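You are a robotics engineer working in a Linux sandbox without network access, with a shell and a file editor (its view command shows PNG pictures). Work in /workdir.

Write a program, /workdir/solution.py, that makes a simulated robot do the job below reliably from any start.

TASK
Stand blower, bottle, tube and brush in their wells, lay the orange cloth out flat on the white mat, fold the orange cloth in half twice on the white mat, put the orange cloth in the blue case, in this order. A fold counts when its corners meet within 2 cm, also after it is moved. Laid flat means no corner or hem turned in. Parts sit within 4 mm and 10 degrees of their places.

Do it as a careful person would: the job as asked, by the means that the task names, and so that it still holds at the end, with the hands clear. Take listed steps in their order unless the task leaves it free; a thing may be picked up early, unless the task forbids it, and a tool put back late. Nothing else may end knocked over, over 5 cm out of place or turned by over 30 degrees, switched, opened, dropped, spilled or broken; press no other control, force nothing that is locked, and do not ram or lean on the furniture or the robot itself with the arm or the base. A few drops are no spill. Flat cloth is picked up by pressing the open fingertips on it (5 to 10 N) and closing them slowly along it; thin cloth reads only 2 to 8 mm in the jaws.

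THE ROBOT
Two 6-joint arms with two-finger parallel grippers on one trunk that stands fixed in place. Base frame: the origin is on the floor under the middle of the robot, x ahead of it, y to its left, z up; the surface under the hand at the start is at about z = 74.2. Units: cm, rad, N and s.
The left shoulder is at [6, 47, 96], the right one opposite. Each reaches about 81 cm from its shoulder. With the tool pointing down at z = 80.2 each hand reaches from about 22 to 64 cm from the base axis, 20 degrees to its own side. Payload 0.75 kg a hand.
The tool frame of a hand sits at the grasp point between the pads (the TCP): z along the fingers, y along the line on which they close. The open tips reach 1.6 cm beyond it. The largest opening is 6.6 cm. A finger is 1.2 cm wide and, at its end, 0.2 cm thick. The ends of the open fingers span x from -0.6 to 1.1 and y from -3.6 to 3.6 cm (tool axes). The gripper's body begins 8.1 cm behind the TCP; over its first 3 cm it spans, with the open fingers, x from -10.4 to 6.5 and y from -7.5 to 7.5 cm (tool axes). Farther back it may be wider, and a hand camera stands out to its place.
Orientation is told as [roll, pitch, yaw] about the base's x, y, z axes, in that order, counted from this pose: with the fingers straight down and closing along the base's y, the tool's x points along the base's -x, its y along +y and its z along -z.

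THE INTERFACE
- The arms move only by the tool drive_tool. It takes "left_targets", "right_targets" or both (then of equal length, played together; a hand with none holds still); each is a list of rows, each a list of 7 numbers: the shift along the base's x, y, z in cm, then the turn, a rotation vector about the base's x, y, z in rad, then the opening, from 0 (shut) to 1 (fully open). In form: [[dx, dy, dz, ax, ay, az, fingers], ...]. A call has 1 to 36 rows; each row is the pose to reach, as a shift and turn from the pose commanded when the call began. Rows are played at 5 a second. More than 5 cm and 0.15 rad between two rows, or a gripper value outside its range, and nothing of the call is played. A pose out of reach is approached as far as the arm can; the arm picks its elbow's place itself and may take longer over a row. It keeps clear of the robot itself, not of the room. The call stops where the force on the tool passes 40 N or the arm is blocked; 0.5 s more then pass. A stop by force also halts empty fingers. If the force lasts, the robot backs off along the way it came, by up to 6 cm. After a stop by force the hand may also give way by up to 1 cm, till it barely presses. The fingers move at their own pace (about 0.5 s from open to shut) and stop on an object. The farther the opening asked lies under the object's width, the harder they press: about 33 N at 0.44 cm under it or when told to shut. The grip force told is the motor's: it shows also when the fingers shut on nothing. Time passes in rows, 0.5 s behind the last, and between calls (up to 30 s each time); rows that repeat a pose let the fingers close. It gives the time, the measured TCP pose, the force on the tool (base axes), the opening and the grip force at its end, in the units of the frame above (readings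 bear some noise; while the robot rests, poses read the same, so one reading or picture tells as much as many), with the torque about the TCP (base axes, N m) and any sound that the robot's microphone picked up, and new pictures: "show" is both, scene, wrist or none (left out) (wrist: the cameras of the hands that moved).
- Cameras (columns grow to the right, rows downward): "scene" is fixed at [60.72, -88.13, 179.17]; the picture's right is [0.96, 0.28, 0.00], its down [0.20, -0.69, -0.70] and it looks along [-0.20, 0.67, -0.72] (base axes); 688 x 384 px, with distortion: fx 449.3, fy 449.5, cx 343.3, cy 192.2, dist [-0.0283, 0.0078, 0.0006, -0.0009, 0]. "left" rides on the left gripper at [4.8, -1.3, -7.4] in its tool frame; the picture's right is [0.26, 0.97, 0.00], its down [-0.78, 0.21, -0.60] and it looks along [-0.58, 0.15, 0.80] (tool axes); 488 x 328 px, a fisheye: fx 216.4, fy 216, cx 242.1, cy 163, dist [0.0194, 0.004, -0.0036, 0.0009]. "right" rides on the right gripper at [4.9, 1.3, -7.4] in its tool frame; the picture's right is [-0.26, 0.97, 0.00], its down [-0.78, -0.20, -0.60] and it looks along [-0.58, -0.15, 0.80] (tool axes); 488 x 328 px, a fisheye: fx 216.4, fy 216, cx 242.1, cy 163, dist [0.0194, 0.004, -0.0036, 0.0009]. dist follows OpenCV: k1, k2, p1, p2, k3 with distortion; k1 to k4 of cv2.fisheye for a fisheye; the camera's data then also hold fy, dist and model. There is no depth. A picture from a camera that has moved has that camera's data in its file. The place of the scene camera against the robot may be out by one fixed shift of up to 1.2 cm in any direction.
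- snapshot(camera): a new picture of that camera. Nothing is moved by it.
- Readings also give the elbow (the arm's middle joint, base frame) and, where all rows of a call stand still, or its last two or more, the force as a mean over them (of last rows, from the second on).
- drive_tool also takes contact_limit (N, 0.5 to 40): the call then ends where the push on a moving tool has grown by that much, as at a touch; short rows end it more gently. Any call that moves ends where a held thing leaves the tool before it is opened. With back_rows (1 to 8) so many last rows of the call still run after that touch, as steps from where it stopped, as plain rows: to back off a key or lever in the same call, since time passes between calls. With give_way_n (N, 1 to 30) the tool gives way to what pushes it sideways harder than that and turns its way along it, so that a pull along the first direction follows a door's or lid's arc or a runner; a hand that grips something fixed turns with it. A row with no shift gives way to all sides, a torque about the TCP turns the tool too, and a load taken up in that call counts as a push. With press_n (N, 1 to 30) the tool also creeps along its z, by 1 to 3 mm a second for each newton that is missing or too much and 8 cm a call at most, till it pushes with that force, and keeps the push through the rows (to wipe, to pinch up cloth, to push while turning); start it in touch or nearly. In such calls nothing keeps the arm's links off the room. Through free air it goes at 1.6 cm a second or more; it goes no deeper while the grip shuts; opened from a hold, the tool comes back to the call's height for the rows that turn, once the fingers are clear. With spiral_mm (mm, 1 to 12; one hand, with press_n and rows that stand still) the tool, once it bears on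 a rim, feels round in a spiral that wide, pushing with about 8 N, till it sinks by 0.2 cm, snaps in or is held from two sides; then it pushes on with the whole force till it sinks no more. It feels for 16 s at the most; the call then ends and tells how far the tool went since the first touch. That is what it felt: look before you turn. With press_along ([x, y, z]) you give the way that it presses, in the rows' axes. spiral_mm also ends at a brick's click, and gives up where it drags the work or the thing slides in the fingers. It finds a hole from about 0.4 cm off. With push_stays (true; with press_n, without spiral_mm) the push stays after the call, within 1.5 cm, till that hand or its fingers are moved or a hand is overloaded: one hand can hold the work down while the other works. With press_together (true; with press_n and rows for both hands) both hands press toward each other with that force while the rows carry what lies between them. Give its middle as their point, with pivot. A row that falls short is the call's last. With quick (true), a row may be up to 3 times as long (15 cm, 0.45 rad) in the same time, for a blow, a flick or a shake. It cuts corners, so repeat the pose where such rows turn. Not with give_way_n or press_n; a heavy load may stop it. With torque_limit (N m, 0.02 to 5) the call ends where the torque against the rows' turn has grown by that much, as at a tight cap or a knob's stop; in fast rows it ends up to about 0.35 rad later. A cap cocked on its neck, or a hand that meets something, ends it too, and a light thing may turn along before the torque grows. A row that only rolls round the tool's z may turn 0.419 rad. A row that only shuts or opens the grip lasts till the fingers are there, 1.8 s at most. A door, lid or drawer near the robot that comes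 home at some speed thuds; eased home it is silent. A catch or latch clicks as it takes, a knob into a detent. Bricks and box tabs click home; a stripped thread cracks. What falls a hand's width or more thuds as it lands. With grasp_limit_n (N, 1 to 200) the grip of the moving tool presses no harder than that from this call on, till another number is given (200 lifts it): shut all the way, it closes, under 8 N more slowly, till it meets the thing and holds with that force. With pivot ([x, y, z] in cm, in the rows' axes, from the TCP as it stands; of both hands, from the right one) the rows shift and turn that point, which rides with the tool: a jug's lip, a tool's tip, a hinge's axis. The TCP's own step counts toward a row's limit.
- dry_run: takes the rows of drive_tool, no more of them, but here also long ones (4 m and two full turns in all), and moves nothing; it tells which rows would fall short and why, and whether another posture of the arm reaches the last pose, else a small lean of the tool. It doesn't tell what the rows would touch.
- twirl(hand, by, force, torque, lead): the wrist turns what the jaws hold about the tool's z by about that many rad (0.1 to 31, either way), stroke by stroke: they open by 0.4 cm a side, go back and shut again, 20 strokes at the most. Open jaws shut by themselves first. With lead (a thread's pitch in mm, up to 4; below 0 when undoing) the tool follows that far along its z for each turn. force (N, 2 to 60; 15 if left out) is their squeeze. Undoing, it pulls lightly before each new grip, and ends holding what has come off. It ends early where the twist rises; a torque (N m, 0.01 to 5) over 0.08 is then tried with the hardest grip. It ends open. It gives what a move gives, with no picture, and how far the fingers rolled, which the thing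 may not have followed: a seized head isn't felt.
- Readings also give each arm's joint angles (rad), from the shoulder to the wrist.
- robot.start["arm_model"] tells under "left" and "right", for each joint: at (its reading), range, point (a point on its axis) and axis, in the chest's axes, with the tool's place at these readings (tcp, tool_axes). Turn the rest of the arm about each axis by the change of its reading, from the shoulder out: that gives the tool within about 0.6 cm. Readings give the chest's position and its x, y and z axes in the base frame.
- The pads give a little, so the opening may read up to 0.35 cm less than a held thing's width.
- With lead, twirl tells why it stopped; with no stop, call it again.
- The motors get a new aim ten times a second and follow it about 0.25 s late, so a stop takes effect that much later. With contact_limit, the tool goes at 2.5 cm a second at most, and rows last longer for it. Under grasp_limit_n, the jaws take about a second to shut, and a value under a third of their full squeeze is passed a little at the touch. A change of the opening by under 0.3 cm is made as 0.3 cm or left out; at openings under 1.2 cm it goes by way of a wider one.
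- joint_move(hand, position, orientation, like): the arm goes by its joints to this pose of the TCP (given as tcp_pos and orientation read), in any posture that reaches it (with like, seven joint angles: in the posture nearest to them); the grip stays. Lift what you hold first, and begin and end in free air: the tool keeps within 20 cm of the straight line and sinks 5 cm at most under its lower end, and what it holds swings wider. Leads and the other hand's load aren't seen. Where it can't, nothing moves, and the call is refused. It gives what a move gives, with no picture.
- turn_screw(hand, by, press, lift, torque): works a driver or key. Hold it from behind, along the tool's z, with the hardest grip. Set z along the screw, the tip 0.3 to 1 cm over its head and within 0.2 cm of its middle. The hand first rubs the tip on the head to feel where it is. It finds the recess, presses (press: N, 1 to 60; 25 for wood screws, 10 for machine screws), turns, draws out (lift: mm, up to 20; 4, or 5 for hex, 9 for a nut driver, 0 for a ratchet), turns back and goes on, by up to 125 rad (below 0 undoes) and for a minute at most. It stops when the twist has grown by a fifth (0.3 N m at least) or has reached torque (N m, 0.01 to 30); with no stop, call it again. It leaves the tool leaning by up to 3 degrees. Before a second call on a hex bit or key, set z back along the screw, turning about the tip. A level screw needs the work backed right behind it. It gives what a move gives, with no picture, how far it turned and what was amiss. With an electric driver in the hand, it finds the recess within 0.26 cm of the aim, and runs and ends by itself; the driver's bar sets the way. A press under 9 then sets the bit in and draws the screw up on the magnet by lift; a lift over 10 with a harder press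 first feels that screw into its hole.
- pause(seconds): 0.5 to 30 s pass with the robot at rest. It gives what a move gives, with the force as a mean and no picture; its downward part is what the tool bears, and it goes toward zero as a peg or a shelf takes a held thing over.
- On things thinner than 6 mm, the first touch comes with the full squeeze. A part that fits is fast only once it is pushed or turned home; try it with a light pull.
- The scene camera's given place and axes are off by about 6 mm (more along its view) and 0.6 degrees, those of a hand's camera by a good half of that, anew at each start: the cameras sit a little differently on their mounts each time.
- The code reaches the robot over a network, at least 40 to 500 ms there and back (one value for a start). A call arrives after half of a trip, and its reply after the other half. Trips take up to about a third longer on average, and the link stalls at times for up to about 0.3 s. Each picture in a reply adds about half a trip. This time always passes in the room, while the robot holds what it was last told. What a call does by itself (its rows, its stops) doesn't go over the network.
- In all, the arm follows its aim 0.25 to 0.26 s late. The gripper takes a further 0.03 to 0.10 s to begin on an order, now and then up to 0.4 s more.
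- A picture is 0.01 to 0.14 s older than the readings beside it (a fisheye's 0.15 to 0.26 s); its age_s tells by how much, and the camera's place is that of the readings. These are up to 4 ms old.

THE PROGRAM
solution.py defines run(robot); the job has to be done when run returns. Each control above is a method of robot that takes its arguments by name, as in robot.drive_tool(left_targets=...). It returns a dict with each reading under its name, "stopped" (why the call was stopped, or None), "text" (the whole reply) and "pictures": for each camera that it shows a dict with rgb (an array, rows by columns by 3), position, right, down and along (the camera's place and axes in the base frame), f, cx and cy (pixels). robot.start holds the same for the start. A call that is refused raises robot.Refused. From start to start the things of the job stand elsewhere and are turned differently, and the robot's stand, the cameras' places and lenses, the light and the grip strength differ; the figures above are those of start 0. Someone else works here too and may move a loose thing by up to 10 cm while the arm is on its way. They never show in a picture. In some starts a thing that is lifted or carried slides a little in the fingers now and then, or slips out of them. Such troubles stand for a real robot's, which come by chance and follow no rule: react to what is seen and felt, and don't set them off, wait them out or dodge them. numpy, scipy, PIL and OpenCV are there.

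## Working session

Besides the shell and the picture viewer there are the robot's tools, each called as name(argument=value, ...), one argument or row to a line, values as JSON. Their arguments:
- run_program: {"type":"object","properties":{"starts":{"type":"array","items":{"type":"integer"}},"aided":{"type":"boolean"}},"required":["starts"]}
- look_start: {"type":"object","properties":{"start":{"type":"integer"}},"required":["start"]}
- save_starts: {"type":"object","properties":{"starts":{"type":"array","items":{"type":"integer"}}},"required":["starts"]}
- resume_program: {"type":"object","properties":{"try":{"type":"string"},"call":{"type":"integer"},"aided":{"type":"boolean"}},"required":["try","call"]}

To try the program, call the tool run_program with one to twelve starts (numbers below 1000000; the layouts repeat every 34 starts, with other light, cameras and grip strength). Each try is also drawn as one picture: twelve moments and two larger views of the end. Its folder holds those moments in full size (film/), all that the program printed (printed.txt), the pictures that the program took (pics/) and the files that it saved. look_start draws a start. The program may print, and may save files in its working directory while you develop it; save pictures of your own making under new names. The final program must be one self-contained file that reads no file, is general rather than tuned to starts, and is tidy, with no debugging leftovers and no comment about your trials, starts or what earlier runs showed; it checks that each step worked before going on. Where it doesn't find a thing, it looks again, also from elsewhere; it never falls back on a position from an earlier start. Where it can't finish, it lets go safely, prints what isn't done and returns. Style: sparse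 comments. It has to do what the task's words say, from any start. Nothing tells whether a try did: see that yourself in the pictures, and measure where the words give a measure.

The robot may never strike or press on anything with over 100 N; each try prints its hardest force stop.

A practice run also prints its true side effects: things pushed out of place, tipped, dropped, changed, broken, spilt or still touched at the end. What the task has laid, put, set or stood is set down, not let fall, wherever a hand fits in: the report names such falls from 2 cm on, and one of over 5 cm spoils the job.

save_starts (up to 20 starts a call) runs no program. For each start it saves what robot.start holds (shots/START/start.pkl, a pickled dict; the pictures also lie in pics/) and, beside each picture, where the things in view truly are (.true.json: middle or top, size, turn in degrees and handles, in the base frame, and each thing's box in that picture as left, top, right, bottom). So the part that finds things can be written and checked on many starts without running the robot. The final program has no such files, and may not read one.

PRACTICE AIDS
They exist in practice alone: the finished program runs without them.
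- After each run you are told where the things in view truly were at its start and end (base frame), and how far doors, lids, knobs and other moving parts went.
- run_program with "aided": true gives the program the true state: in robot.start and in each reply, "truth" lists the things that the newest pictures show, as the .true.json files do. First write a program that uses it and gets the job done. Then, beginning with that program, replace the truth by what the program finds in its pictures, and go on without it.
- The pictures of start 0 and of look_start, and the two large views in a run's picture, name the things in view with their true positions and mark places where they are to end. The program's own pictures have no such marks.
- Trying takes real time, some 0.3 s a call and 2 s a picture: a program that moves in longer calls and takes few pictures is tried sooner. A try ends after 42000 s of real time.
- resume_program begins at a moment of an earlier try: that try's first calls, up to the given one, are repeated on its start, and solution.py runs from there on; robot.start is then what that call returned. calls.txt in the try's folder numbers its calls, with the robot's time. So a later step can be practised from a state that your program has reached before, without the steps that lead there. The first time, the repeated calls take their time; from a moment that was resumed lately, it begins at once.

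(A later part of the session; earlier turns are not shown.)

View /workdir/v/a.png

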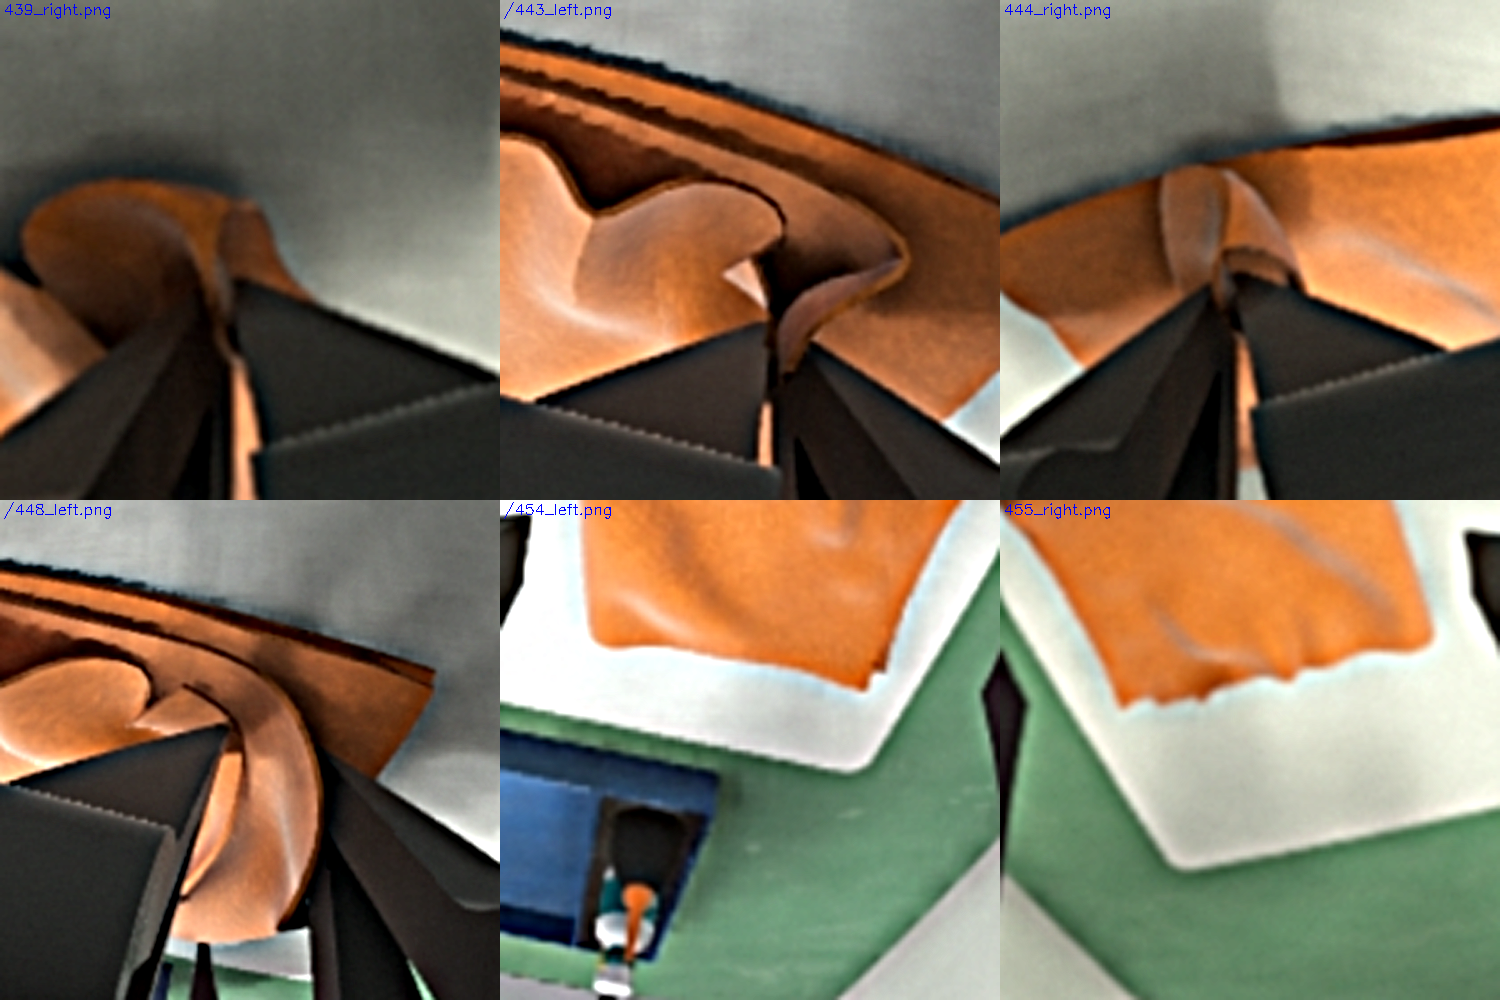

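```bash
cd /workdir; grep -hE "closing|pinched" runs/189*/log.txt runs/190*/log.txt runs/186*/log.txt; cat runs/186*/calls.txt | tail -30 | cut -c1-150
```

```text
  closing None [(0.0, 26.0), (0.27, 12.9)]
  pinched mid [32.92  9.1 ] 0:(0.9 14.0 0.1) 1:(1.2 14.3 0.2) 2:(-1.0 -14.1 1.0) 3:(-1.1 -14.1 0.1) pairs [ 0.51 28.6   0.91 28.17 28.18 28.59] [(0.0, 25.7), (0.27, 12.8)] top 76.0
  closing None [(0.0, 2.1), (0.19, 33.1)]
  pinched mid [32.54  8.82] 0:(0.4 14.2 0.1) 1:(0.6 14.5 0.2) 2:(-0.4 -14.3 1.1) 3:(-0.5 -14.5 0.2) pairs [ 0.37 28.83  0.93 28.71 28.53 29.02] [(0.0, 1.5), (0.19, 33.2)] top 75.6
  closing None [(0.27, 10.2), (0.19, 33.3)]
  pinched mid [41.82  8.2 ] 0:(13.2 0.5 0.1) 1:(13.3 0.2 0.3) 2:(-13.3 -0.3 1.3) 3:(-13.2 -0.3 0.7) pairs [ 0.3  26.63  0.61 26.42 26.54 26.51] [(0.27, 10.5), (0.19, 32.8)] top 76.0
377 594.0 s drive_tool
378 597.2 s drive_tool
379 597.4 s snapshot
380 597.4 s snapshot
381 597.5 s snapshot
382 597.6 s snapshot
383 600.5 s drive_tool
384 602.3 s drive_tool
385 603.6 s drive_tool
386 605.0 s drive_tool
387 607.1 s drive_tool
388 608.7 s pause
389 608.7 s snapshot
390 608.8 s snapshot
391 612.1 s drive_tool
392 612.1 s snapshot
393 615.6 s drive_tool
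394 615.6 s snapshot
395 615.8 s snapshot
396 617.4 s drive_tool
397 617.4 s snapshot
398 618.8 s drive_tool
399 618.9 s snapshot
400 620.3 s drive_tool
401 620.4 s snapshot
402 622.4 s drive_tool
403 622.5 s snapshot
404 625.0 s drive_tool
405 625.0 s snapshot
406 625.1 s snapshot
```

```bash
cd /workdir; cat >> dev.py <<'EOF'
def near(c,tag,a):
    v=c.look(a); x=145 if a.side>0 else 120
    im=cv2.resize(v.rgb[20:198,x:x+221][::-1,::-1],(260,210),interpolation=cv2.INTER_CUBIC); im=(255*(im/255.)**.7).astype(np.uint8); im=cv2.addWeighted(im,1.8,cv2.GaussianBlur(im,(0,0),6),-.8,0)
    cv2.putText(im,f'{a.name[0]} {tag} {v.opening}',(3,204),0,.45,(0,0,255),1); SNAPS.append(im); sheet(SNAPS,'sheet.png',6,1)
def staged(c,G,press,sq,marks=(.65,.35,0),rows=3,arms=None):
    for m in marks:
        for _ in range(2):
            R={}
            for a,g in G.items():
                gap=a.opening; to=m*g.width
                R[a]=[(s*(gap-to)/g.width*g.drift,(gap+s*(to-gap))/6.6) for s in np.r_[np.linspace(0,1,rows+1)[1:],1]]
            if not c.bear_down(R,press,grasp_limit_n=sq): break
        if m==0: c.call('pause',seconds=.5)
        tell(c,f'at {m}'); log('      slope',[slope(a) for a in G],[a.force for a in G])
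        for a in arms or G: near(c,'',a)
EOF
python3 - <<'EOF'
s=open('e72.py').read()
s=s.replace("c.pinch(G,press,sq); tell(c,'pinch'); wide(c,'pinch',L); wide(c,'pinch',R)","c.touch_down(G,press,.4); near(c,'on',L); near(c,'on',R); staged(c,G,press,sq); assert min(L.opening,R.opening)>.07")
open('e72.py','w').write(s)
EOF
./build.sh e72.py; echo '[{"flap":[3.8,2.4],"tilt":[0.02,0.03],"gap":1.0},{"flap":[5,2.8],"tilt":[0.0,0.015],"gap":0.8}]' > queue.json
```

```text
(no output)
```

resume_program(
  try="118_start87",
  call=366,
  aided=true,
)

```text
start 87: the program ran to its end; ended at 616 s after 32 calls; force stops 0; side effects: none; picture: runs/191_start87/film.png
truly, at the start (base frame, cm): black air blower middle [51.4, 39.2, 79.4], turned -174.0 degrees; white spray bottle middle [42.5, 44.8, 79.1], turned 87.0 degrees; yellow swab tube middle [43.1, 33.6, 78.2], turned -69.0 degrees; red keyboard brush middle [61.8, 29.5, 78.6], turned -78.0 degrees; orange cloth middle [31.5, 41.8, 76.1], its own corners [[27.1, 40.1, 74.1], [35.9, 37.2, 74.1], [32.4, 35.3, 82.7], [29.9, 56.0, 74.3]], 22% lying open; white mat top [43.5, 6.0, 74.2], turned -90.0 degrees; blue case top [37.0, -27.5, 74.4], turned -90.0 degrees; blue case middle [40.2, -27.5, 75.5], turned -90.0 degrees
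truly, at the end (base frame, cm): black air blower middle [51.6, -19.5, 79.8], turned 100.0 degrees; white spray bottle middle [51.5, -25.9, 79.5], turned 16.0 degrees; yellow swab tube middle [51.6, -31.3, 78.6], turned -112.0 degrees; red keyboard brush middle [51.6, -36.1, 79.0], turned -122.0 degrees; orange cloth middle [39.6, 0.1, 75.0], its own corners [[34.8, 11.2, 74.3], [33.5, 9.6, 74.3], [32.8, 3.5, 74.3], [35.0, 6.5, 74.3]], 30% lying open; white mat top [43.5, 6.0, 74.2], turned -90.0 degrees; blue case top [37.0, -27.5, 74.4], turned -90.0 degrees; blue case middle [40.2, -27.5, 75.5], turned -90.0 degrees
```

resume_program(
  try="118_start87",
  call=366,
  aided=true,
)

```text
start 87: the program ran to its end; ended at 617 s after 36 calls; force stops 0; side effects: none; picture: runs/192_start87/film.png
truly, at the start (base frame, cm): black air blower middle [51.4, 39.2, 79.4], turned -174.0 degrees; white spray bottle middle [42.5, 44.8, 79.1], turned 87.0 degrees; yellow swab tube middle [43.1, 33.6, 78.2], turned -69.0 degrees; red keyboard brush middle [61.8, 29.5, 78.6], turned -78.0 degrees; orange cloth middle [31.5, 41.8, 76.1], its own corners [[27.1, 40.1, 74.1], [35.9, 37.2, 74.1], [32.4, 35.3, 82.7], [29.9, 56.0, 74.3]], 22% lying open; white mat top [43.5, 6.0, 74.2], turned -90.0 degrees; blue case top [37.0, -27.5, 74.4], turned -90.0 degrees; blue case middle [40.2, -27.5, 75.5], turned -90.0 degrees
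truly, at the end (base frame, cm): black air blower middle [51.6, -19.5, 79.8], turned 100.0 degrees; white spray bottle middle [51.5, -25.9, 79.5], turned 16.0 degrees; yellow swab tube middle [51.6, -31.3, 78.6], turned -112.0 degrees; red keyboard brush middle [51.6, -36.1, 79.0], turned -122.0 degrees; orange cloth middle [41.1, 0.0, 75.0], its own corners [[37.9, 11.1, 74.3], [34.5, 8.9, 74.3], [34.4, 4.1, 74.3], [40.8, 4.7, 74.5]], 31% lying open; white mat top [43.5, 6.0, 74.2], turned -90.0 degrees; blue case top [37.0, -27.5, 74.4], turned -90.0 degrees; blue case middle [40.2, -27.5, 75.5], turned -90.0 degrees
```

```bash
cd /workdir; ./show.sh 191 192
```

```text
== runs/191_start87
SEEN 0 VARIANT {'flap': [3.8, 2.4], 'tilt': [0.02, 0.03], 'gap': 1.0}
gap 3.08 [([-0.01, -0.55, -0.  ]), ([0.01, 0.55, 0.  ])]
  start    0:(-11.4 17.5 0.1) 1:(-11.2 17.8 0.2) 2:(-11.2 -11.8 1.1) 3:(-11.3 -11.8 0.2) max 29.6 [6.6, 6.6] R (-2.5 -12.6 25.0) L (-2.5 18.3 26.0) top 75.3
  down [ 0.29 -0.15 -0.73 74.68  7.2 ] [ 0.    0.18 -1.96 74.74  8.8 ]
  at 0.65  0:(-10.1 17.2 0.1) 1:(-9.8 17.4 0.2) 2:(-11.4 -11.5 1.2) 3:(-11.5 -11.6 0.2) max 29.0 [2.96, 2.21] R (-10.2 3.2 0.5) L (1.4 2.6 0.5) top 75.8
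      slope [(-0.9116511570668404), (-2.2153132682139116)] [([ 5.8, -2.2,  8.1]), ([-3.2, -6. ,  9.2])]
  at 0.35  0:(-10.0 17.2 0.1) 1:(-9.7 17.4 0.2) 2:(-11.4 -11.3 1.1) 3:(-11.6 -11.3 0.2) max 28.8 [1.68, 1.05] R (-10.0 3.3 0.6) L (0.8 2.8 0.5) top 76.5
      slope [(-0.40305033917946487), (-1.9305638627740491)] [([ 5.8, -5. ,  7. ]), ([-2.7, -2.9,  7.6])]
  at 0     0:(-9.9 17.2 0.1) 1:(-9.7 17.4 0.2) 2:(-10.7 -11.1 1.0) 3:(-11.0 -10.9 0.1) max 28.5 [0.26, 0.2] R (-9.5 3.3 0.8) L (0.2 2.9 0.7) top 76.9
      slope [(-0.23432315615455815), (-1.8928292888479614)] [([ 4.1, -2.4,  6.9]), ([-4. , -4.4,  7.4])]
  hang     0:(-8.5 15.6 1.7) 1:(-10.5 17.4 5.1) 2:(-9.0 5.0 4.4) 3:(-8.7 7.0 2.5) max 12.5 [0.2, 0.2] R (-9.2 9.7 15.7) L (-0.5 10.2 16.5) top 92.1
  down     0:(-9.9 5.5 0.1) 1:(-11.1 3.8 0.1) 2:(-10.9 -2.4 0.1) 3:(-9.2 0.8 0.1) max 8.0 [0.2, 0.2] R (-9.3 -9.0 1.8) L (0.0 -10.0 1.4) top 77.4
  FOLDED   0:(-8.7 5.2 0.1) 1:(-10.0 3.6 0.1) 2:(-10.7 -2.5 0.1) 3:(-8.5 0.5 0.1) max 8.0 [2.01, 1.99] R (-9.6 -12.4 8.4) L (-0.0 -12.7 7.9) top 78.1
  sides [12.92 15.71 15.19 19.41] [0.71 0.47 0.57 1.74] 0.68 239.44
== runs/192_start87
SEEN 0 VARIANT {'flap': [5, 2.8], 'tilt': [0.0, 0.015], 'gap': 0.8}
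gap 1.56 [([-0.01, -0.55, -0.  ]), ([0.01, 0.55, 0.  ])]
  start    0:(-11.4 17.5 0.1) 1:(-11.2 17.8 0.2) 2:(-11.2 -11.8 1.1) 3:(-11.3 -11.8 0.2) max 29.6 [6.6, 6.6] R (-2.5 -12.6 25.0) L (-2.5 18.3 26.0) top 75.3
  down [ 0.3  -0.41  0.41 74.74  6.6 ] [ 0.13  0.14 -1.34 74.69  7.7 ]
  down [-0.01  0.13 -0.05 74.75  8.8 ] [ 0.1   0.27 -0.83 74.73  7.7 ]
  at 0.65  0:(-9.8 17.1 0.1) 1:(-9.5 17.3 0.2) 2:(-11.5 -11.2 1.0) 3:(-11.7 -11.2 0.1) max 28.6 [3.77, 2.31] R (-9.6 3.4 0.5) L (0.4 3.2 0.5) top 75.9
      slope [(0.019026450631222824), (-1.2285174151804648)] [([ 7.1, -3.6,  6.7]), ([-3.1, -7.6,  7.8])]
  at 0.35  0:(-9.4 17.3 0.1) 1:(-9.1 17.4 0.2) 2:(-11.0 -11.0 1.0) 3:(-11.1 -11.0 0.1) max 28.5 [1.8, 1.21] R (-9.1 3.5 0.6) L (-0.5 3.3 0.5) top 76.5
      slope [(0.1028913954902929), (-1.4432946961505864)] [([ 3. , -1.3,  7.6]), ([-4. , -4.3,  7.6])]
  at 0     0:(-9.4 17.5 0.1) 1:(-9.1 17.6 0.2) 2:(-10.7 -10.7 1.1) 3:(-10.9 -11.0 0.1) max 28.7 [0.36, 0.19] R (-8.8 3.6 0.6) L (-1.0 3.4 0.5) top 77.2
      slope [(0.3782747464466558), (-1.2217665445205912)] [([ 6.1, -1.5,  7.2]), ([-5.2, -6.2,  7.5])]
  hang     0:(-5.9 15.5 2.4) 1:(-9.5 17.3 5.8) 2:(-8.1 3.9 4.6) 3:(-1.5 6.2 0.4) max 14.7 [0.32, 0.19] R (-8.7 9.8 16.0) L (-2.0 10.4 16.8) top 93.2
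  down     0:(-6.1 6.4 0.1) 1:(-9.5 3.9 0.1) 2:(-9.1 -0.9 0.1) 3:(-2.8 0.2 0.3) max 7.9 [0.32, 0.19] R (-8.9 -9.7 1.3) L (-1.0 -9.7 1.5) top 77.8
  FOLDED   0:(-5.6 5.1 0.1) 1:(-9.0 2.9 0.1) 2:(-9.1 -1.9 0.1) 3:(-2.7 -1.3 0.3) max 7.8 [1.96, 1.97] R (-9.0 -12.6 8.1) L (-1.1 -12.8 7.7) top 77.6
  sides [14.44 15.72 16.66 18.82] [0.77 1.14 2.19 2.38] 2.03 254.91
```

View /workdir/v/a.png

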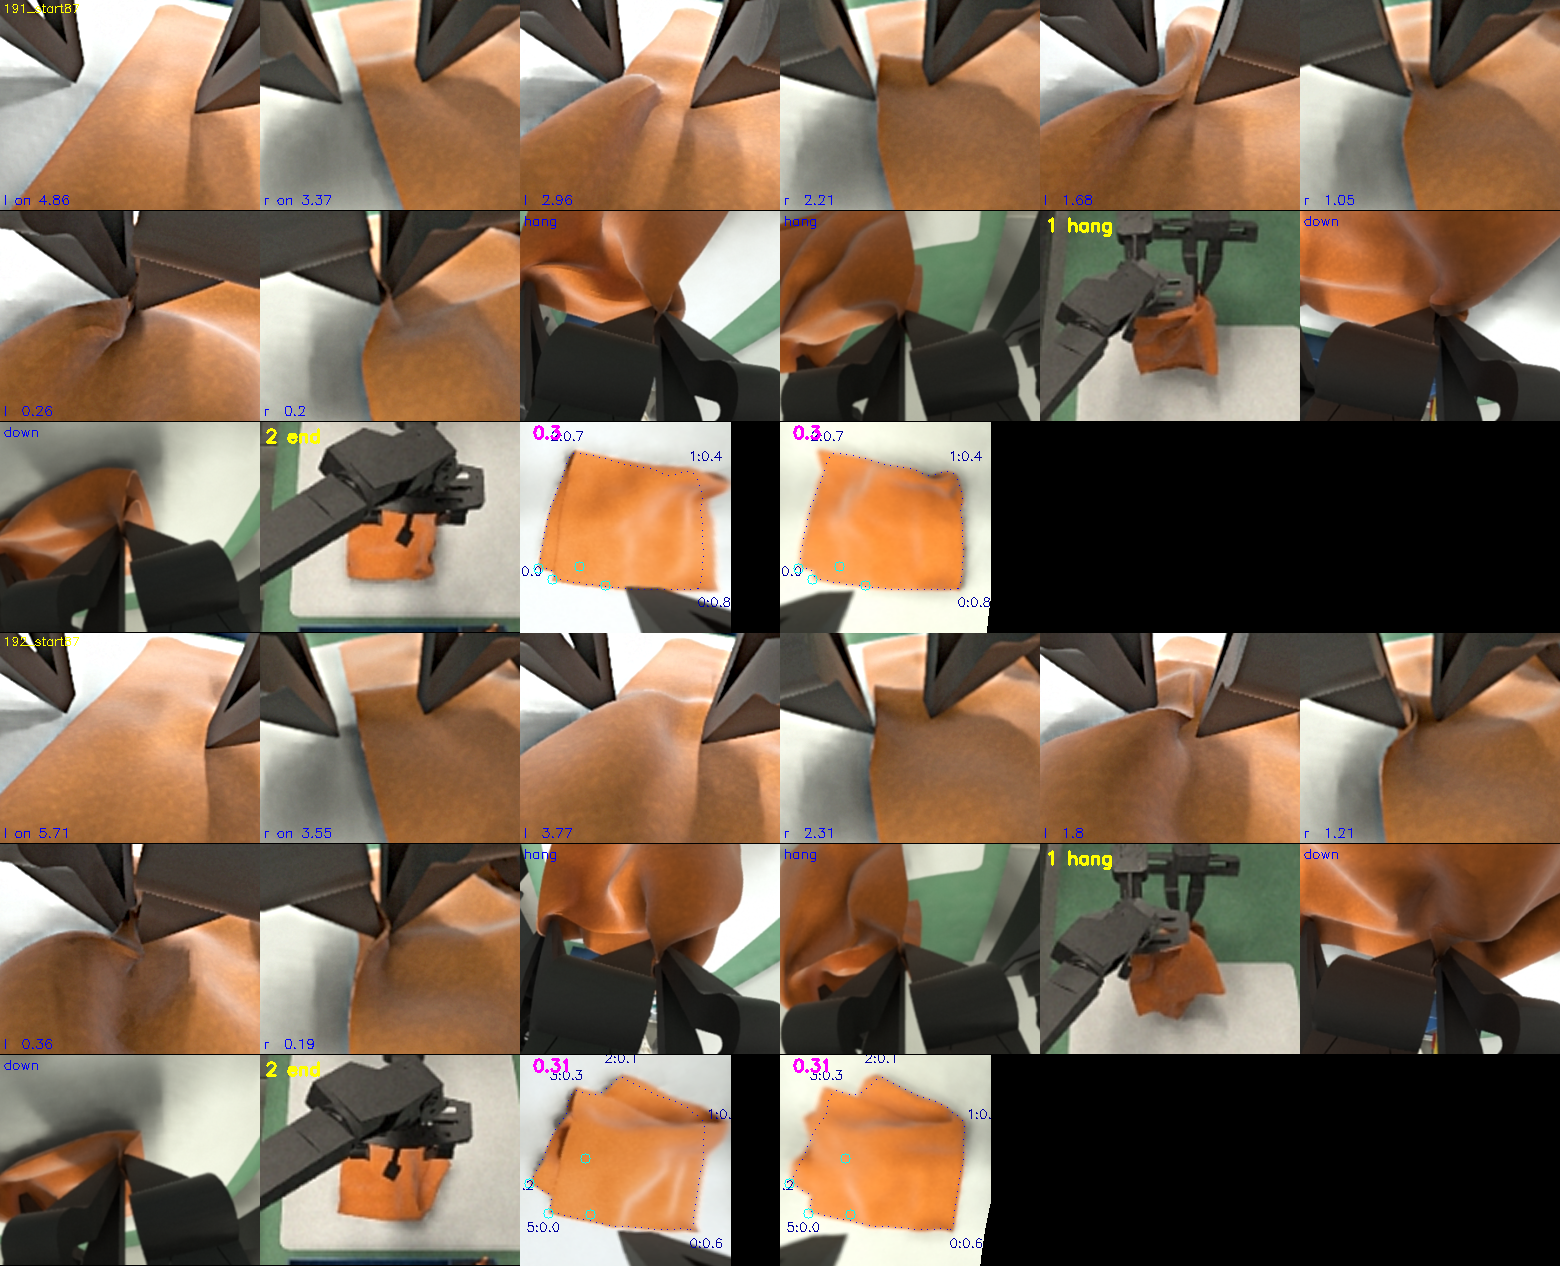

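```bash
cd /workdir; cat > e73.py <<'EOF'
def trail(a,F,g,w,way,pitch=0):
    tip=F+w/2*way
    for _ in range(3):
        p,R=a.hand(tip,g.closing,g.lean+pitch*way); tip=F+w/2*R[:,1]*np.sign(R[:,1]@way)
    return tip-R@TIP,R
def over(c,o,sz=1.1,flap=3.8,gap=1.0,ins=(2.2,2.2),lean=(.5,.5),tilt=.04,press=5,pitch=0.,low=1.2,apex=9.5,short=1.5,sweep=6,opening=5,sq=200,rise=0):
    L,R=c.arms; nr,fr,fl,nl=o.quad(); held,fixed=(nl,nr),(fl,fr); across=unit(held[0]-held[1]); way=np.cross(across,UP); w=flap+gap
    G={}
    for a,p,i,l in zip(c.arms,held,ins,lean):
        cl=bearing(across)-a.side*np.pi/2
        G[a]=g=Grip(p-i*a.side*across+(flap-w/2)*way,cl,w,w/2*way,-l*a.side*across,tilt*heading(cl)@way)
        c.can_take(a,g); g.lean=-a.side*across*np.arccos(-g.pose[1][2,2])
    c.wary=False; c.move({a:[a.raised(g.pose,10)] for a,g in G.items()},step=3); c.touch_down(G,press,.4); staged(c,G,press,sq,(.55,.25,0),arms=[L]); near(c,'',R)
    paths={}; S=np.linspace(0,1,26)[1:]; fa=unit(fixed[0]-fixed[1])
    for (a,g),q,i in zip(G.items(),fixed,ins):
        first=a.tip; last=q-i*a.side*fa-(flap+short)*way+low*UP
        pts=[first+(1-np.cos(s*np.pi))/2*(last-first)+apex*np.sin(s*np.pi)**1.5*UP for s in S]
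        paths[a]=[a.hand(p,g.closing,g.lean) for p,s in zip(pts,S)]
    c.follow(paths); tell(c,'down'); near(c,'down',L)
    T={a:at_height(a.tip,MAT_Z+sz) for a in G}
    c.follow({a:[trail(a,T[a],g,opening*s,way,pitch*s) for s in np.linspace(0,1,6)[1:]] for a,g in G.items()},dict.fromkeys(G,opening/6.6),grasp_limit_n=200); tell(c,'open'); near(c,'open',L)
    for r in np.linspace(0,sweep,10)[1:].reshape(3,3):
        c.follow({a:[trail(a,T[a]+x*way+rise*np.sin(np.pi*x/sweep)*UP,g,opening,way,pitch) for x in r] for a,g in G.items()}); tell(c,'swept'); near(c,'swept',L)
    log('  lean',L.pose[1][:,2],R.pose[1][:,2])
    c.lift_off(G); tell(c,'FOLDED'); c.cloth_at=(fixed[0]+fixed[1])/2-7*way
    o=c.see_cloth(27); SNAPS.extend([draw_note(NOTES[-1],k,210,12,o) for k in (0,1)]); sheet(SNAPS,'sheet.png',6); log('  sides',o.sides(),*o.dents(),o.area)
def run(robot):
    e=Exp(robot,'/workdir/runs/116_start87/packed'); V.update(popq()); log('SEEN 0 VARIANT',V)
    def body(c):
        c.outline=o=Outline([c.look(a) for a in c.arms],c.mat.point(-3,-3))
        over(c,o,**V)
    record(e.c,robot,body)
EOF
sed -i "s/tell(c,f'at {m}'); log('      slope'.*/tell(c,f'at {m}')/" dev.py
./build.sh e73.py; echo '[{},{"flap":3.0,"tilt":0.02,"rise":1.2,"opening":3.5}]' > queue.json
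```

```text
(no output)
```

resume_program(
  try="147_start87",
  call=380,
  aided=true,
)

```text
start 87: the program ran to its end; ended at 628 s after 28 calls; force stops 0; side effects: none; picture: runs/193_start87/film.png
truly, at the start (base frame, cm): black air blower middle [51.4, 39.2, 79.4], turned -174.0 degrees; white spray bottle middle [42.5, 44.8, 79.1], turned 87.0 degrees; yellow swab tube middle [43.1, 33.6, 78.2], turned -69.0 degrees; red keyboard brush middle [61.8, 29.5, 78.6], turned -78.0 degrees; orange cloth middle [31.5, 41.8, 76.1], its own corners [[27.1, 40.1, 74.1], [35.9, 37.2, 74.1], [32.4, 35.3, 82.7], [29.9, 56.0, 74.3]], 22% lying open; white mat top [43.5, 6.0, 74.2], turned -90.0 degrees; blue case top [37.0, -27.5, 74.4], turned -90.0 degrees; blue case middle [40.2, -27.5, 75.5], turned -90.0 degrees
truly, at the end (base frame, cm): black air blower middle [51.6, -19.5, 79.8], turned 100.0 degrees; white spray bottle middle [51.5, -25.9, 79.5], turned 16.0 degrees; yellow swab tube middle [51.6, -31.3, 78.6], turned -112.0 degrees; red keyboard brush middle [51.6, -36.1, 79.0], turned -122.0 degrees; orange cloth middle [54.3, 1.8, 74.9], its own corners [[60.6, 9.0, 74.3], [60.6, 8.8, 74.5], [56.3, 8.0, 78.1], [54.8, 6.7, 76.5]], 23% lying open; white mat top [43.5, 6.0, 74.2], turned -90.0 degrees; blue case top [37.0, -27.5, 74.4], turned -90.0 degrees; blue case middle [40.2, -27.5, 75.5], turned -90.0 degrees
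```

resume_program(
  try="147_start87",
  call=380,
  aided=true,
)

```text
start 87: the program ran to its end; ended at 628 s after 28 calls; force stops 0; side effects: none; picture: runs/194_start87/film.png
truly, at the start (base frame, cm): black air blower middle [51.4, 39.2, 79.4], turned -174.0 degrees; white spray bottle middle [42.5, 44.8, 79.1], turned 87.0 degrees; yellow swab tube middle [43.1, 33.6, 78.2], turned -69.0 degrees; red keyboard brush middle [61.8, 29.5, 78.6], turned -78.0 degrees; orange cloth middle [31.5, 41.8, 76.1], its own corners [[27.1, 40.1, 74.1], [35.9, 37.2, 74.1], [32.4, 35.3, 82.7], [29.9, 56.0, 74.3]], 22% lying open; white mat top [43.5, 6.0, 74.2], turned -90.0 degrees; blue case top [37.0, -27.5, 74.4], turned -90.0 degrees; blue case middle [40.2, -27.5, 75.5], turned -90.0 degrees
truly, at the end (base frame, cm): black air blower middle [51.6, -19.5, 79.8], turned 100.0 degrees; white spray bottle middle [51.5, -25.9, 79.5], turned 16.0 degrees; yellow swab tube middle [51.6, -31.3, 78.6], turned -112.0 degrees; red keyboard brush middle [51.6, -36.1, 79.0], turned -122.0 degrees; orange cloth middle [49.4, 1.5, 74.7], its own corners [[55.2, 8.7, 74.3], [55.3, 8.5, 74.5], [58.7, 6.9, 74.3], [55.6, 6.8, 74.9]], 27% lying open; white mat top [43.5, 6.0, 74.2], turned -90.0 degrees; blue case top [37.0, -27.5, 74.4], turned -90.0 degrees; blue case middle [40.2, -27.5, 75.5], turned -90.0 degrees
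```

```bash
cd /workdir; ./show.sh 193 194
```

```text
== runs/193_start87
SEEN 0 VARIANT {}
  down [ 0.16 -0.21  2.88 74.63 15.5 ] [ 0.18  0.16 -2.42 74.64 12.5 ]
  at 0.55  0:(11.3 2.7 0.1) 1:(11.4 2.5 0.2) 2:(-16.3 1.9 2.5) 3:(-16.3 1.3 0.1) max 27.8 [2.69, 2.41] R (-14.3 -8.5 0.5) L (-14.9 0.4 0.5) top 76.7
  at 0.25  0:(11.3 2.7 0.1) 1:(11.4 2.5 0.2) 2:(-14.6 1.1 3.3) 3:(-14.8 1.0 0.1) max 26.2 [1.21, 1.21] R (-13.9 -8.3 0.4) L (-14.3 0.4 0.5) top 77.5
  at 0     0:(11.3 2.6 0.1) 1:(11.4 2.3 0.2) 2:(-13.6 0.9 3.3) 3:(-13.7 0.9 0.1) max 25.2 [0.26, 0.26] R (-13.4 -8.3 0.5) L (-13.6 0.2 0.6) top 77.5
  down     0:(11.1 2.7 0.1) 1:(11.2 2.4 0.3) 2:(6.5 0.7 3.9) 3:(6.3 0.8 0.8) max 6.3 [0.26, 0.24] R (6.6 -9.3 1.3) L (6.4 0.1 1.1) top 78.1
  open     0:(11.5 2.7 0.1) 1:(11.6 2.5 0.3) 2:(8.0 1.0 3.7) 3:(6.7 0.9 0.8) max 5.3 [5.02, 5.0] R (9.7 -9.7 1.1) L (9.2 0.3 1.1) top 77.9
  swept    0:(13.3 2.5 0.1) 1:(13.3 2.2 0.3) 2:(10.3 1.2 3.4) 3:(8.4 0.8 0.7) max 5.2 [5.02, 5.0] R (10.7 -9.2 1.2) L (10.9 0.3 1.1) top 77.6
  swept    0:(15.4 2.4 0.1) 1:(15.4 2.1 0.3) 2:(12.5 1.3 3.5) 3:(10.6 0.8 0.9) max 5.1 [5.0, 5.0] R (13.0 -9.0 1.4) L (13.0 0.4 1.3) top 77.7
  swept    0:(17.1 2.3 0.1) 1:(17.1 2.1 0.4) 2:(14.4 1.2 3.4) 3:(12.3 0.8 0.8) max 5.1 [5.0, 4.98] R (15.1 -8.7 1.9) L (14.6 0.3 1.6) top 77.6
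  lean [ 0.16 -0.58 -0.8 ] [ 0.23  0.65 -0.72]
  FOLDED   0:(17.1 3.0 0.1) 1:(17.1 2.8 0.3) 2:(12.8 2.0 3.9) 3:(11.3 0.7 2.3) max 6.6 [5.0, 4.98] R (15.1 -9.1 6.8) L (14.6 0.6 6.7) top 78.1
  sides [13.24 14.29 12.6  14.3 ] [0.23 0.32 0.27 0.63] 0.28 184.05
== runs/194_start87
SEEN 0 VARIANT {'flap': 3.0, 'tilt': 0.02, 'rise': 1.2, 'opening': 3.5}
  down [ 0.12 -0.29  1.73 74.67 11.5 ] [ 0.24  0.1  -1.85 74.68  7.5 ]
  at 0.55  0:(11.5 2.7 0.1) 1:(11.6 2.5 0.3) 2:(-17.1 2.3 1.6) 3:(-17.0 2.3 0.2) max 28.7 [2.16, 2.18] R (-15.1 -8.5 0.5) L (-15.8 0.4 0.6) top 75.8
  at 0.25  0:(11.4 2.8 0.1) 1:(11.5 2.5 0.3) 2:(-15.8 0.6 2.7) 3:(-16.2 2.3 0.4) max 27.7 [0.92, 0.94] R (-14.7 -8.4 0.5) L (-15.3 0.5 0.5) top 76.9
  at 0     0:(11.4 2.8 0.1) 1:(11.5 2.5 0.3) 2:(-15.1 0.4 2.7) 3:(-15.3 2.4 0.8) max 26.8 [0.26, 0.24] R (-14.2 -8.4 0.5) L (-14.9 0.5 0.5) top 76.9
  down     0:(11.6 2.7 0.1) 1:(11.7 2.5 0.3) 2:(7.6 -0.3 3.5) 3:(7.5 1.7 1.8) max 6.0 [0.26, 0.26] R (7.9 -9.6 1.5) L (7.7 -0.3 1.4) top 77.7
  open     0:(11.7 2.7 0.1) 1:(11.8 2.4 0.3) 2:(11.2 0.5 3.4) 3:(9.5 0.7 0.8) max 4.0 [3.5, 3.43] R (9.6 -10.0 0.8) L (9.6 0.2 0.8) top 77.6
  swept    0:(11.7 2.7 0.1) 1:(11.8 2.5 0.3) 2:(13.6 0.5 0.6) 3:(10.4 0.6 0.8) max 3.2 [3.49, 3.45] R (11.1 -9.6 1.4) L (11.6 -0.2 2.5) top 76.5
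  swept    0:(11.7 2.7 0.1) 1:(11.8 2.5 0.2) 2:(15.3 0.8 0.1) 3:(12.1 0.7 0.7) max 4.1 [3.49, 3.45] R (13.8 -9.2 2.8) L (13.3 0.0 2.3) top 76.7
  swept    0:(11.7 2.7 0.1) 1:(11.8 2.5 0.2) 2:(15.3 0.8 0.1) 3:(12.1 0.7 0.7) max 4.1 [3.49, 3.45] R (15.3 -9.1 1.9) L (15.3 -0.0 1.3) top 76.7
  lean [ 0.2  -0.6  -0.77] [ 0.23  0.66 -0.72]
  FOLDED   0:(11.7 2.7 0.1) 1:(11.8 2.5 0.3) 2:(15.2 0.9 0.1) 3:(12.1 0.8 0.7) max 3.9 [3.49, 3.45] R (15.4 -9.4 7.0) L (15.2 0.2 6.6) top 76.7
  sides [14.43 14.85 16.07 14.31] [0.38 1.32 1.51 0.62] 1.08 216.09
```

View /workdir/v/a.png

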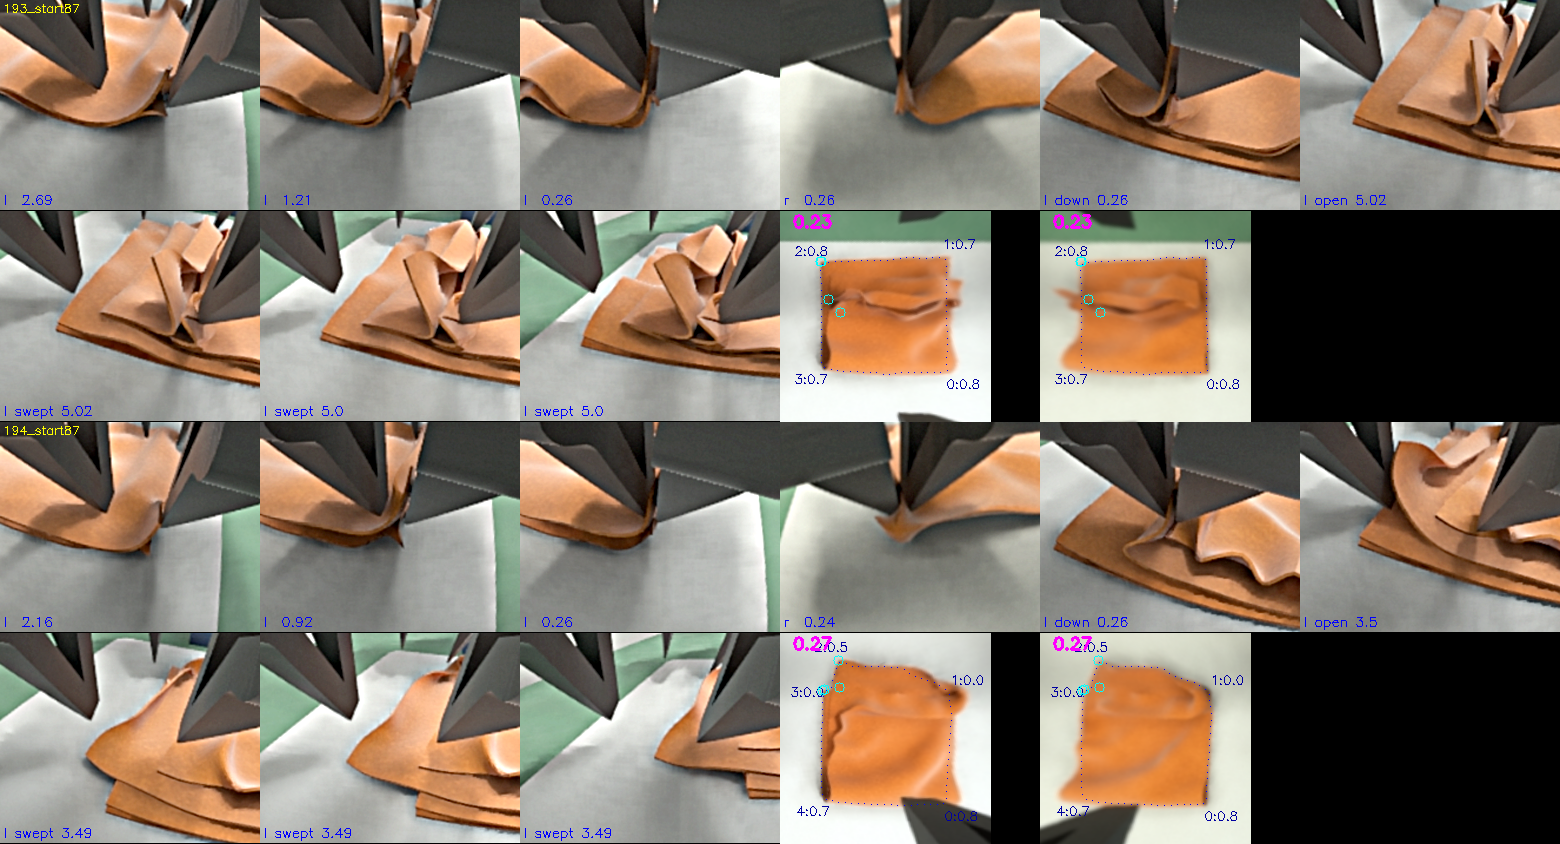

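```bash
cd /workdir; cat > e74.py <<'EOF'
def trail(a,F,g,w,way,pitch=0):
    tip=F+w/2*way
    for _ in range(3):
        p,R=a.hand(tip,g.closing,g.lean+pitch*way); tip=F+w/2*R[:,1]*np.sign(R[:,1]@way)
    return tip-R@TIP,R
def corners_of(o):
    Q=o.quad(); out=[]
    for q,a,b in zip(Q,np.roll(Q,1,0),np.roll(Q,-1,0)):
        u,v=unit(q-a),unit(q-b); P=o.points[norm(o.points-q)<3.5]-q
        out.append(q+np.percentile(P@u,80)*u+np.percentile(P@v,80)*v)
    return np.array(out)
def over(c,o,sz=1.3,flap=(1.5,2.6),gap=1.0,ins=(1.8,2.2),lean=(.5,.5),tilt=.03,press=5,low=1.2,apex=11,short=.5,sweep=3,opening=3.5,sq=200,rise=1):
    L,R=c.arms; nr,fr,fl,nl=Q=corners_of(o); held,fixed=(nl,nr),(fl,fr); across=unit(held[0]-held[1]); way=np.cross(across,UP)
    log('quad',c.mat.local(o.quad()).ravel(),c.mat.local(Q).ravel())
    G={}
    for a,p,i,l,f in zip(c.arms,held,ins,lean,flap):
        cl=bearing(across)-a.side*np.pi/2; w=f+gap
        G[a]=g=Grip(p-i*a.side*across+(f-w/2)*way,cl,w,w/2*way,-l*a.side*across,tilt*heading(cl)@way)
        c.can_take(a,g); g.lean=-a.side*across*np.arccos(-g.pose[1][2,2])
    c.wary=False; c.move({a:[a.raised(g.pose,10)] for a,g in G.items()},step=3); c.touch_down(G,press,.3); near(c,'on',L); staged(c,G,press,sq,(.5,0),arms=[L]); near(c,'',R)
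    paths={}; S=np.linspace(0,1,26)[1:]; fa=unit(fixed[0]-fixed[1])
    for (a,g),p,q,f in zip(G.items(),held,fixed,flap):
        first=a.tip; last=q+((first-p)@across)*fa-(f+short)*way+low*UP
        pts=[first+(1-np.cos(s*np.pi))/2*(last-first)+apex*np.sin(s*np.pi)**1.5*UP for s in S]
        paths[a]=[a.hand(p,g.closing,g.lean) for p,s in zip(pts,S)]
    c.follow(paths); tell(c,'down'); near(c,'down',L); near(c,'down',R)
    T={a:at_height(a.tip,MAT_Z+sz) for a in G}
    c.follow({a:[trail(a,T[a],g,opening*s,way) for s in np.linspace(0,1,6)[1:]] for a,g in G.items()},dict.fromkeys(G,opening/6.6),grasp_limit_n=200); tell(c,'open'); near(c,'open',L)
    c.follow({a:[trail(a,T[a]+x*way+rise*min(x,1)*UP,g,opening,way) for x in np.linspace(0,sweep,6)[1:]] for a,g in G.items()}); near(c,'swept',L); near(c,'swept',R)
    c.lift_off(G); tell(c,'FOLDED'); c.cloth_at=(fixed[0]+fixed[1])/2-7*way
    o=c.see_cloth(27); SNAPS.extend([draw_note(NOTES[-1],k,210,12,o) for k in (0,1)]); sheet(SNAPS,'sheet.png',6); log('  sides',o.sides(),*o.dents(),o.area)
def run(robot):
    e=Exp(robot,'/workdir/runs/116_start87/packed'); V.update(popq()); log('SEEN 0 VARIANT',V)
    def body(c):
        c.outline=o=Outline([c.look(a) for a in c.arms],c.mat.point(-3,-3))
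        over(c,o,**V)
    record(e.c,robot,body)
EOF
./build.sh e74.py; echo '[{},{"flap":[1.1,2.0],"gap":1.3}]' > queue.json
```

```text
(no output)
```

resume_program(
  try="147_start87",
  call=380,
  aided=true,
)

```text
start 87: the program ran to its end; ended at 622 s after 28 calls; force stops 0; side effects: none; picture: runs/195_start87/film.png
truly, at the start (base frame, cm): black air blower middle [51.4, 39.2, 79.4], turned -174.0 degrees; white spray bottle middle [42.5, 44.8, 79.1], turned 87.0 degrees; yellow swab tube middle [43.1, 33.6, 78.2], turned -69.0 degrees; red keyboard brush middle [61.8, 29.5, 78.6], turned -78.0 degrees; orange cloth middle [31.5, 41.8, 76.1], its own corners [[27.1, 40.1, 74.1], [35.9, 37.2, 74.1], [32.4, 35.3, 82.7], [29.9, 56.0, 74.3]], 22% lying open; white mat top [43.5, 6.0, 74.2], turned -90.0 degrees; blue case top [37.0, -27.5, 74.4], turned -90.0 degrees; blue case middle [40.2, -27.5, 75.5], turned -90.0 degrees
truly, at the end (base frame, cm): black air blower middle [51.6, -19.5, 79.8], turned 100.0 degrees; white spray bottle middle [51.5, -25.9, 79.5], turned 16.0 degrees; yellow swab tube middle [51.6, -31.3, 78.6], turned -112.0 degrees; red keyboard brush middle [51.6, -36.1, 79.0], turned -122.0 degrees; orange cloth middle [41.0, 1.6, 74.4], its own corners [[55.3, 8.6, 74.3], [55.5, 8.3, 74.4], [25.9, 7.9, 75.2], [26.1, 8.0, 74.4]], 50% lying open; white mat top [43.5, 6.0, 74.2], turned -90.0 degrees; blue case top [37.0, -27.5, 74.4], turned -90.0 degrees; blue case middle [40.2, -27.5, 75.5], turned -90.0 degrees
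```

resume_program(
  try="147_start87",
  call=380,
  aided=true,
)

```text
start 87: the program ran to its end; ended at 632 s after 32 calls; force stops 0; side effects: none; picture: runs/196_start87/film.png
truly, at the start (base frame, cm): black air blower middle [51.4, 39.2, 79.4], turned -174.0 degrees; white spray bottle middle [42.5, 44.8, 79.1], turned 87.0 degrees; yellow swab tube middle [43.1, 33.6, 78.2], turned -69.0 degrees; red keyboard brush middle [61.8, 29.5, 78.6], turned -78.0 degrees; orange cloth middle [31.5, 41.8, 76.1], its own corners [[27.1, 40.1, 74.1], [35.9, 37.2, 74.1], [32.4, 35.3, 82.7], [29.9, 56.0, 74.3]], 22% lying open; white mat top [43.5, 6.0, 74.2], turned -90.0 degrees; blue case top [37.0, -27.5, 74.4], turned -90.0 degrees; blue case middle [40.2, -27.5, 75.5], turned -90.0 degrees
truly, at the end (base frame, cm): black air blower middle [51.6, -19.5, 79.8], turned 100.0 degrees; white spray bottle middle [51.5, -25.9, 79.5], turned 16.0 degrees; yellow swab tube middle [51.6, -31.3, 78.6], turned -112.0 degrees; red keyboard brush middle [51.6, -36.1, 79.0], turned -122.0 degrees; orange cloth middle [47.6, 1.7, 74.6], its own corners [[55.0, 8.6, 74.3], [55.2, 8.3, 74.4], [54.6, 9.7, 74.3], [40.3, -1.0, 75.7]], 27% lying open; white mat top [43.5, 6.0, 74.2], turned -90.0 degrees; blue case top [37.0, -27.5, 74.4], turned -90.0 degrees; blue case middle [40.2, -27.5, 75.5], turned -90.0 degrees
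```

```bash
cd /workdir; ./show.sh 195 196
```

```text
== runs/195_start87
SEEN 0 VARIANT {}
quad [-16.99 -11.07  12.13 -11.74  12.12   2.57 -17.59   2.82] [-17.29 -11.67  12.18 -11.95  12.14   2.59 -17.54   2.62]
  down [ 0.13 -0.25  1.97 74.72  9.6 ] [ 0.1   0.16 -2.   74.61  7.4 ]
  at 0.5   0:(11.8 2.6 0.1) 1:(12.0 2.3 0.2) 2:(-17.5 2.3 0.3) 3:(-17.3 2.2 0.1) max 29.5 [1.22, 1.79] R (-15.8 -9.0 0.6) L (-16.5 0.5 0.6) top 75.3
  at 0     0:(11.8 2.6 0.1) 1:(12.0 2.3 0.2) 2:(-16.6 2.2 0.4) 3:(-16.5 2.2 0.1) max 28.6 [0.0, 0.36] R (-14.9 -9.0 0.5) L (-15.9 0.4 0.6) top 75.6
STOP 14 stopped in row 5 (left hand): the held thing left the tool; the commanded pose is now the measured one
  down     0:(11.8 2.6 0.1) 1:(12.0 2.3 0.2) 2:(-17.4 1.7 1.7) 3:(-17.5 1.8 0.2) max 29.5 [0.0, 0.34] R (-13.4 -9.7 3.5) L (-14.5 0.7 3.9) top 78.5
  open     0:(11.8 2.6 0.1) 1:(12.0 2.3 0.2) 2:(-17.6 1.9 1.0) 3:(-17.4 2.0 0.2) max 29.6 [3.47, 3.54] R (-11.5 -9.4 2.1) L (-12.9 0.8 1.7) top 75.2
  FOLDED   0:(11.8 2.6 0.1) 1:(12.0 2.3 0.2) 2:(-17.6 1.9 1.0) 3:(-17.4 2.0 0.2) max 29.6 [3.47, 3.54] R (-8.6 -9.6 7.9) L (-9.6 0.8 8.2) top 75.2
  sides [28.69 14.4  29.91 14.49] [0.05 0.02 0.49 1.05] 0.38 420.03
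== runs/196_start87
SEEN 0 VARIANT {'flap': [1.1, 2.0], 'gap': 1.3}
quad [-16.99 -11.07  12.13 -11.74  12.12   2.57 -17.59   2.82] [-17.29 -11.67  12.18 -11.95  12.14   2.59 -17.54   2.63]
  down [ 0.15 -0.38  2.17 74.74  9.9 ] [ 0.06  0.02 -1.72 74.63  7.2 ]
STOP 8 stopped in row 1 (left hand): the arm was blocked (arm near the robot's body); the commanded pose is now the measured one
  down [ 0.15 -0.5   2.26 74.74  9.1 ] [ 0.14  0.19 -1.92 74.71  3.  ]
  down [-0.13  1.07  0.64 74.99  1.7 ] [-0.15 -0.16 -1.79 74.63  9.4 ]
  at 0.5   0:(11.6 2.4 0.1) 1:(11.8 2.1 0.2) 2:(-17.8 4.0 0.2) 3:(-17.7 3.9 0.1) max 29.7 [1.17, 1.65] R (-16.8 -9.6 0.5) L (-17.5 1.9 0.5) top 75.0
  at 0     0:(11.6 2.4 0.1) 1:(11.8 2.1 0.2) 2:(-17.0 4.2 0.2) 3:(-16.5 3.9 0.1) max 28.9 [0.27, 0.24] R (-15.9 -9.7 0.6) L (-16.9 2.1 0.6) top 75.7
  down     0:(11.4 2.5 0.1) 1:(11.6 2.2 0.3) 2:(9.9 3.6 0.1) 3:(-2.9 -7.0 1.6) max 17.2 [0.2, 0.26] R (10.2 -9.9 1.0) L (10.9 1.8 1.0) top 76.4
  open     0:(11.5 2.5 0.1) 1:(11.7 2.3 0.2) 2:(11.1 3.7 0.1) 3:(-3.2 -7.0 1.5) max 17.9 [3.54, 3.49] R (11.8 -9.9 1.1) L (12.8 1.9 1.6) top 76.4
  FOLDED   0:(11.5 2.6 0.1) 1:(11.7 2.3 0.2) 2:(11.1 3.7 0.1) 3:(-3.2 -7.0 1.5) max 17.9 [3.54, 3.49] R (14.8 -10.0 8.3) L (15.4 2.3 7.7) top 76.3
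  sides [15.05 15.36 15.15 14.3 ] [0.56 0.89 0.89 0.27] 0.67 219.28
```

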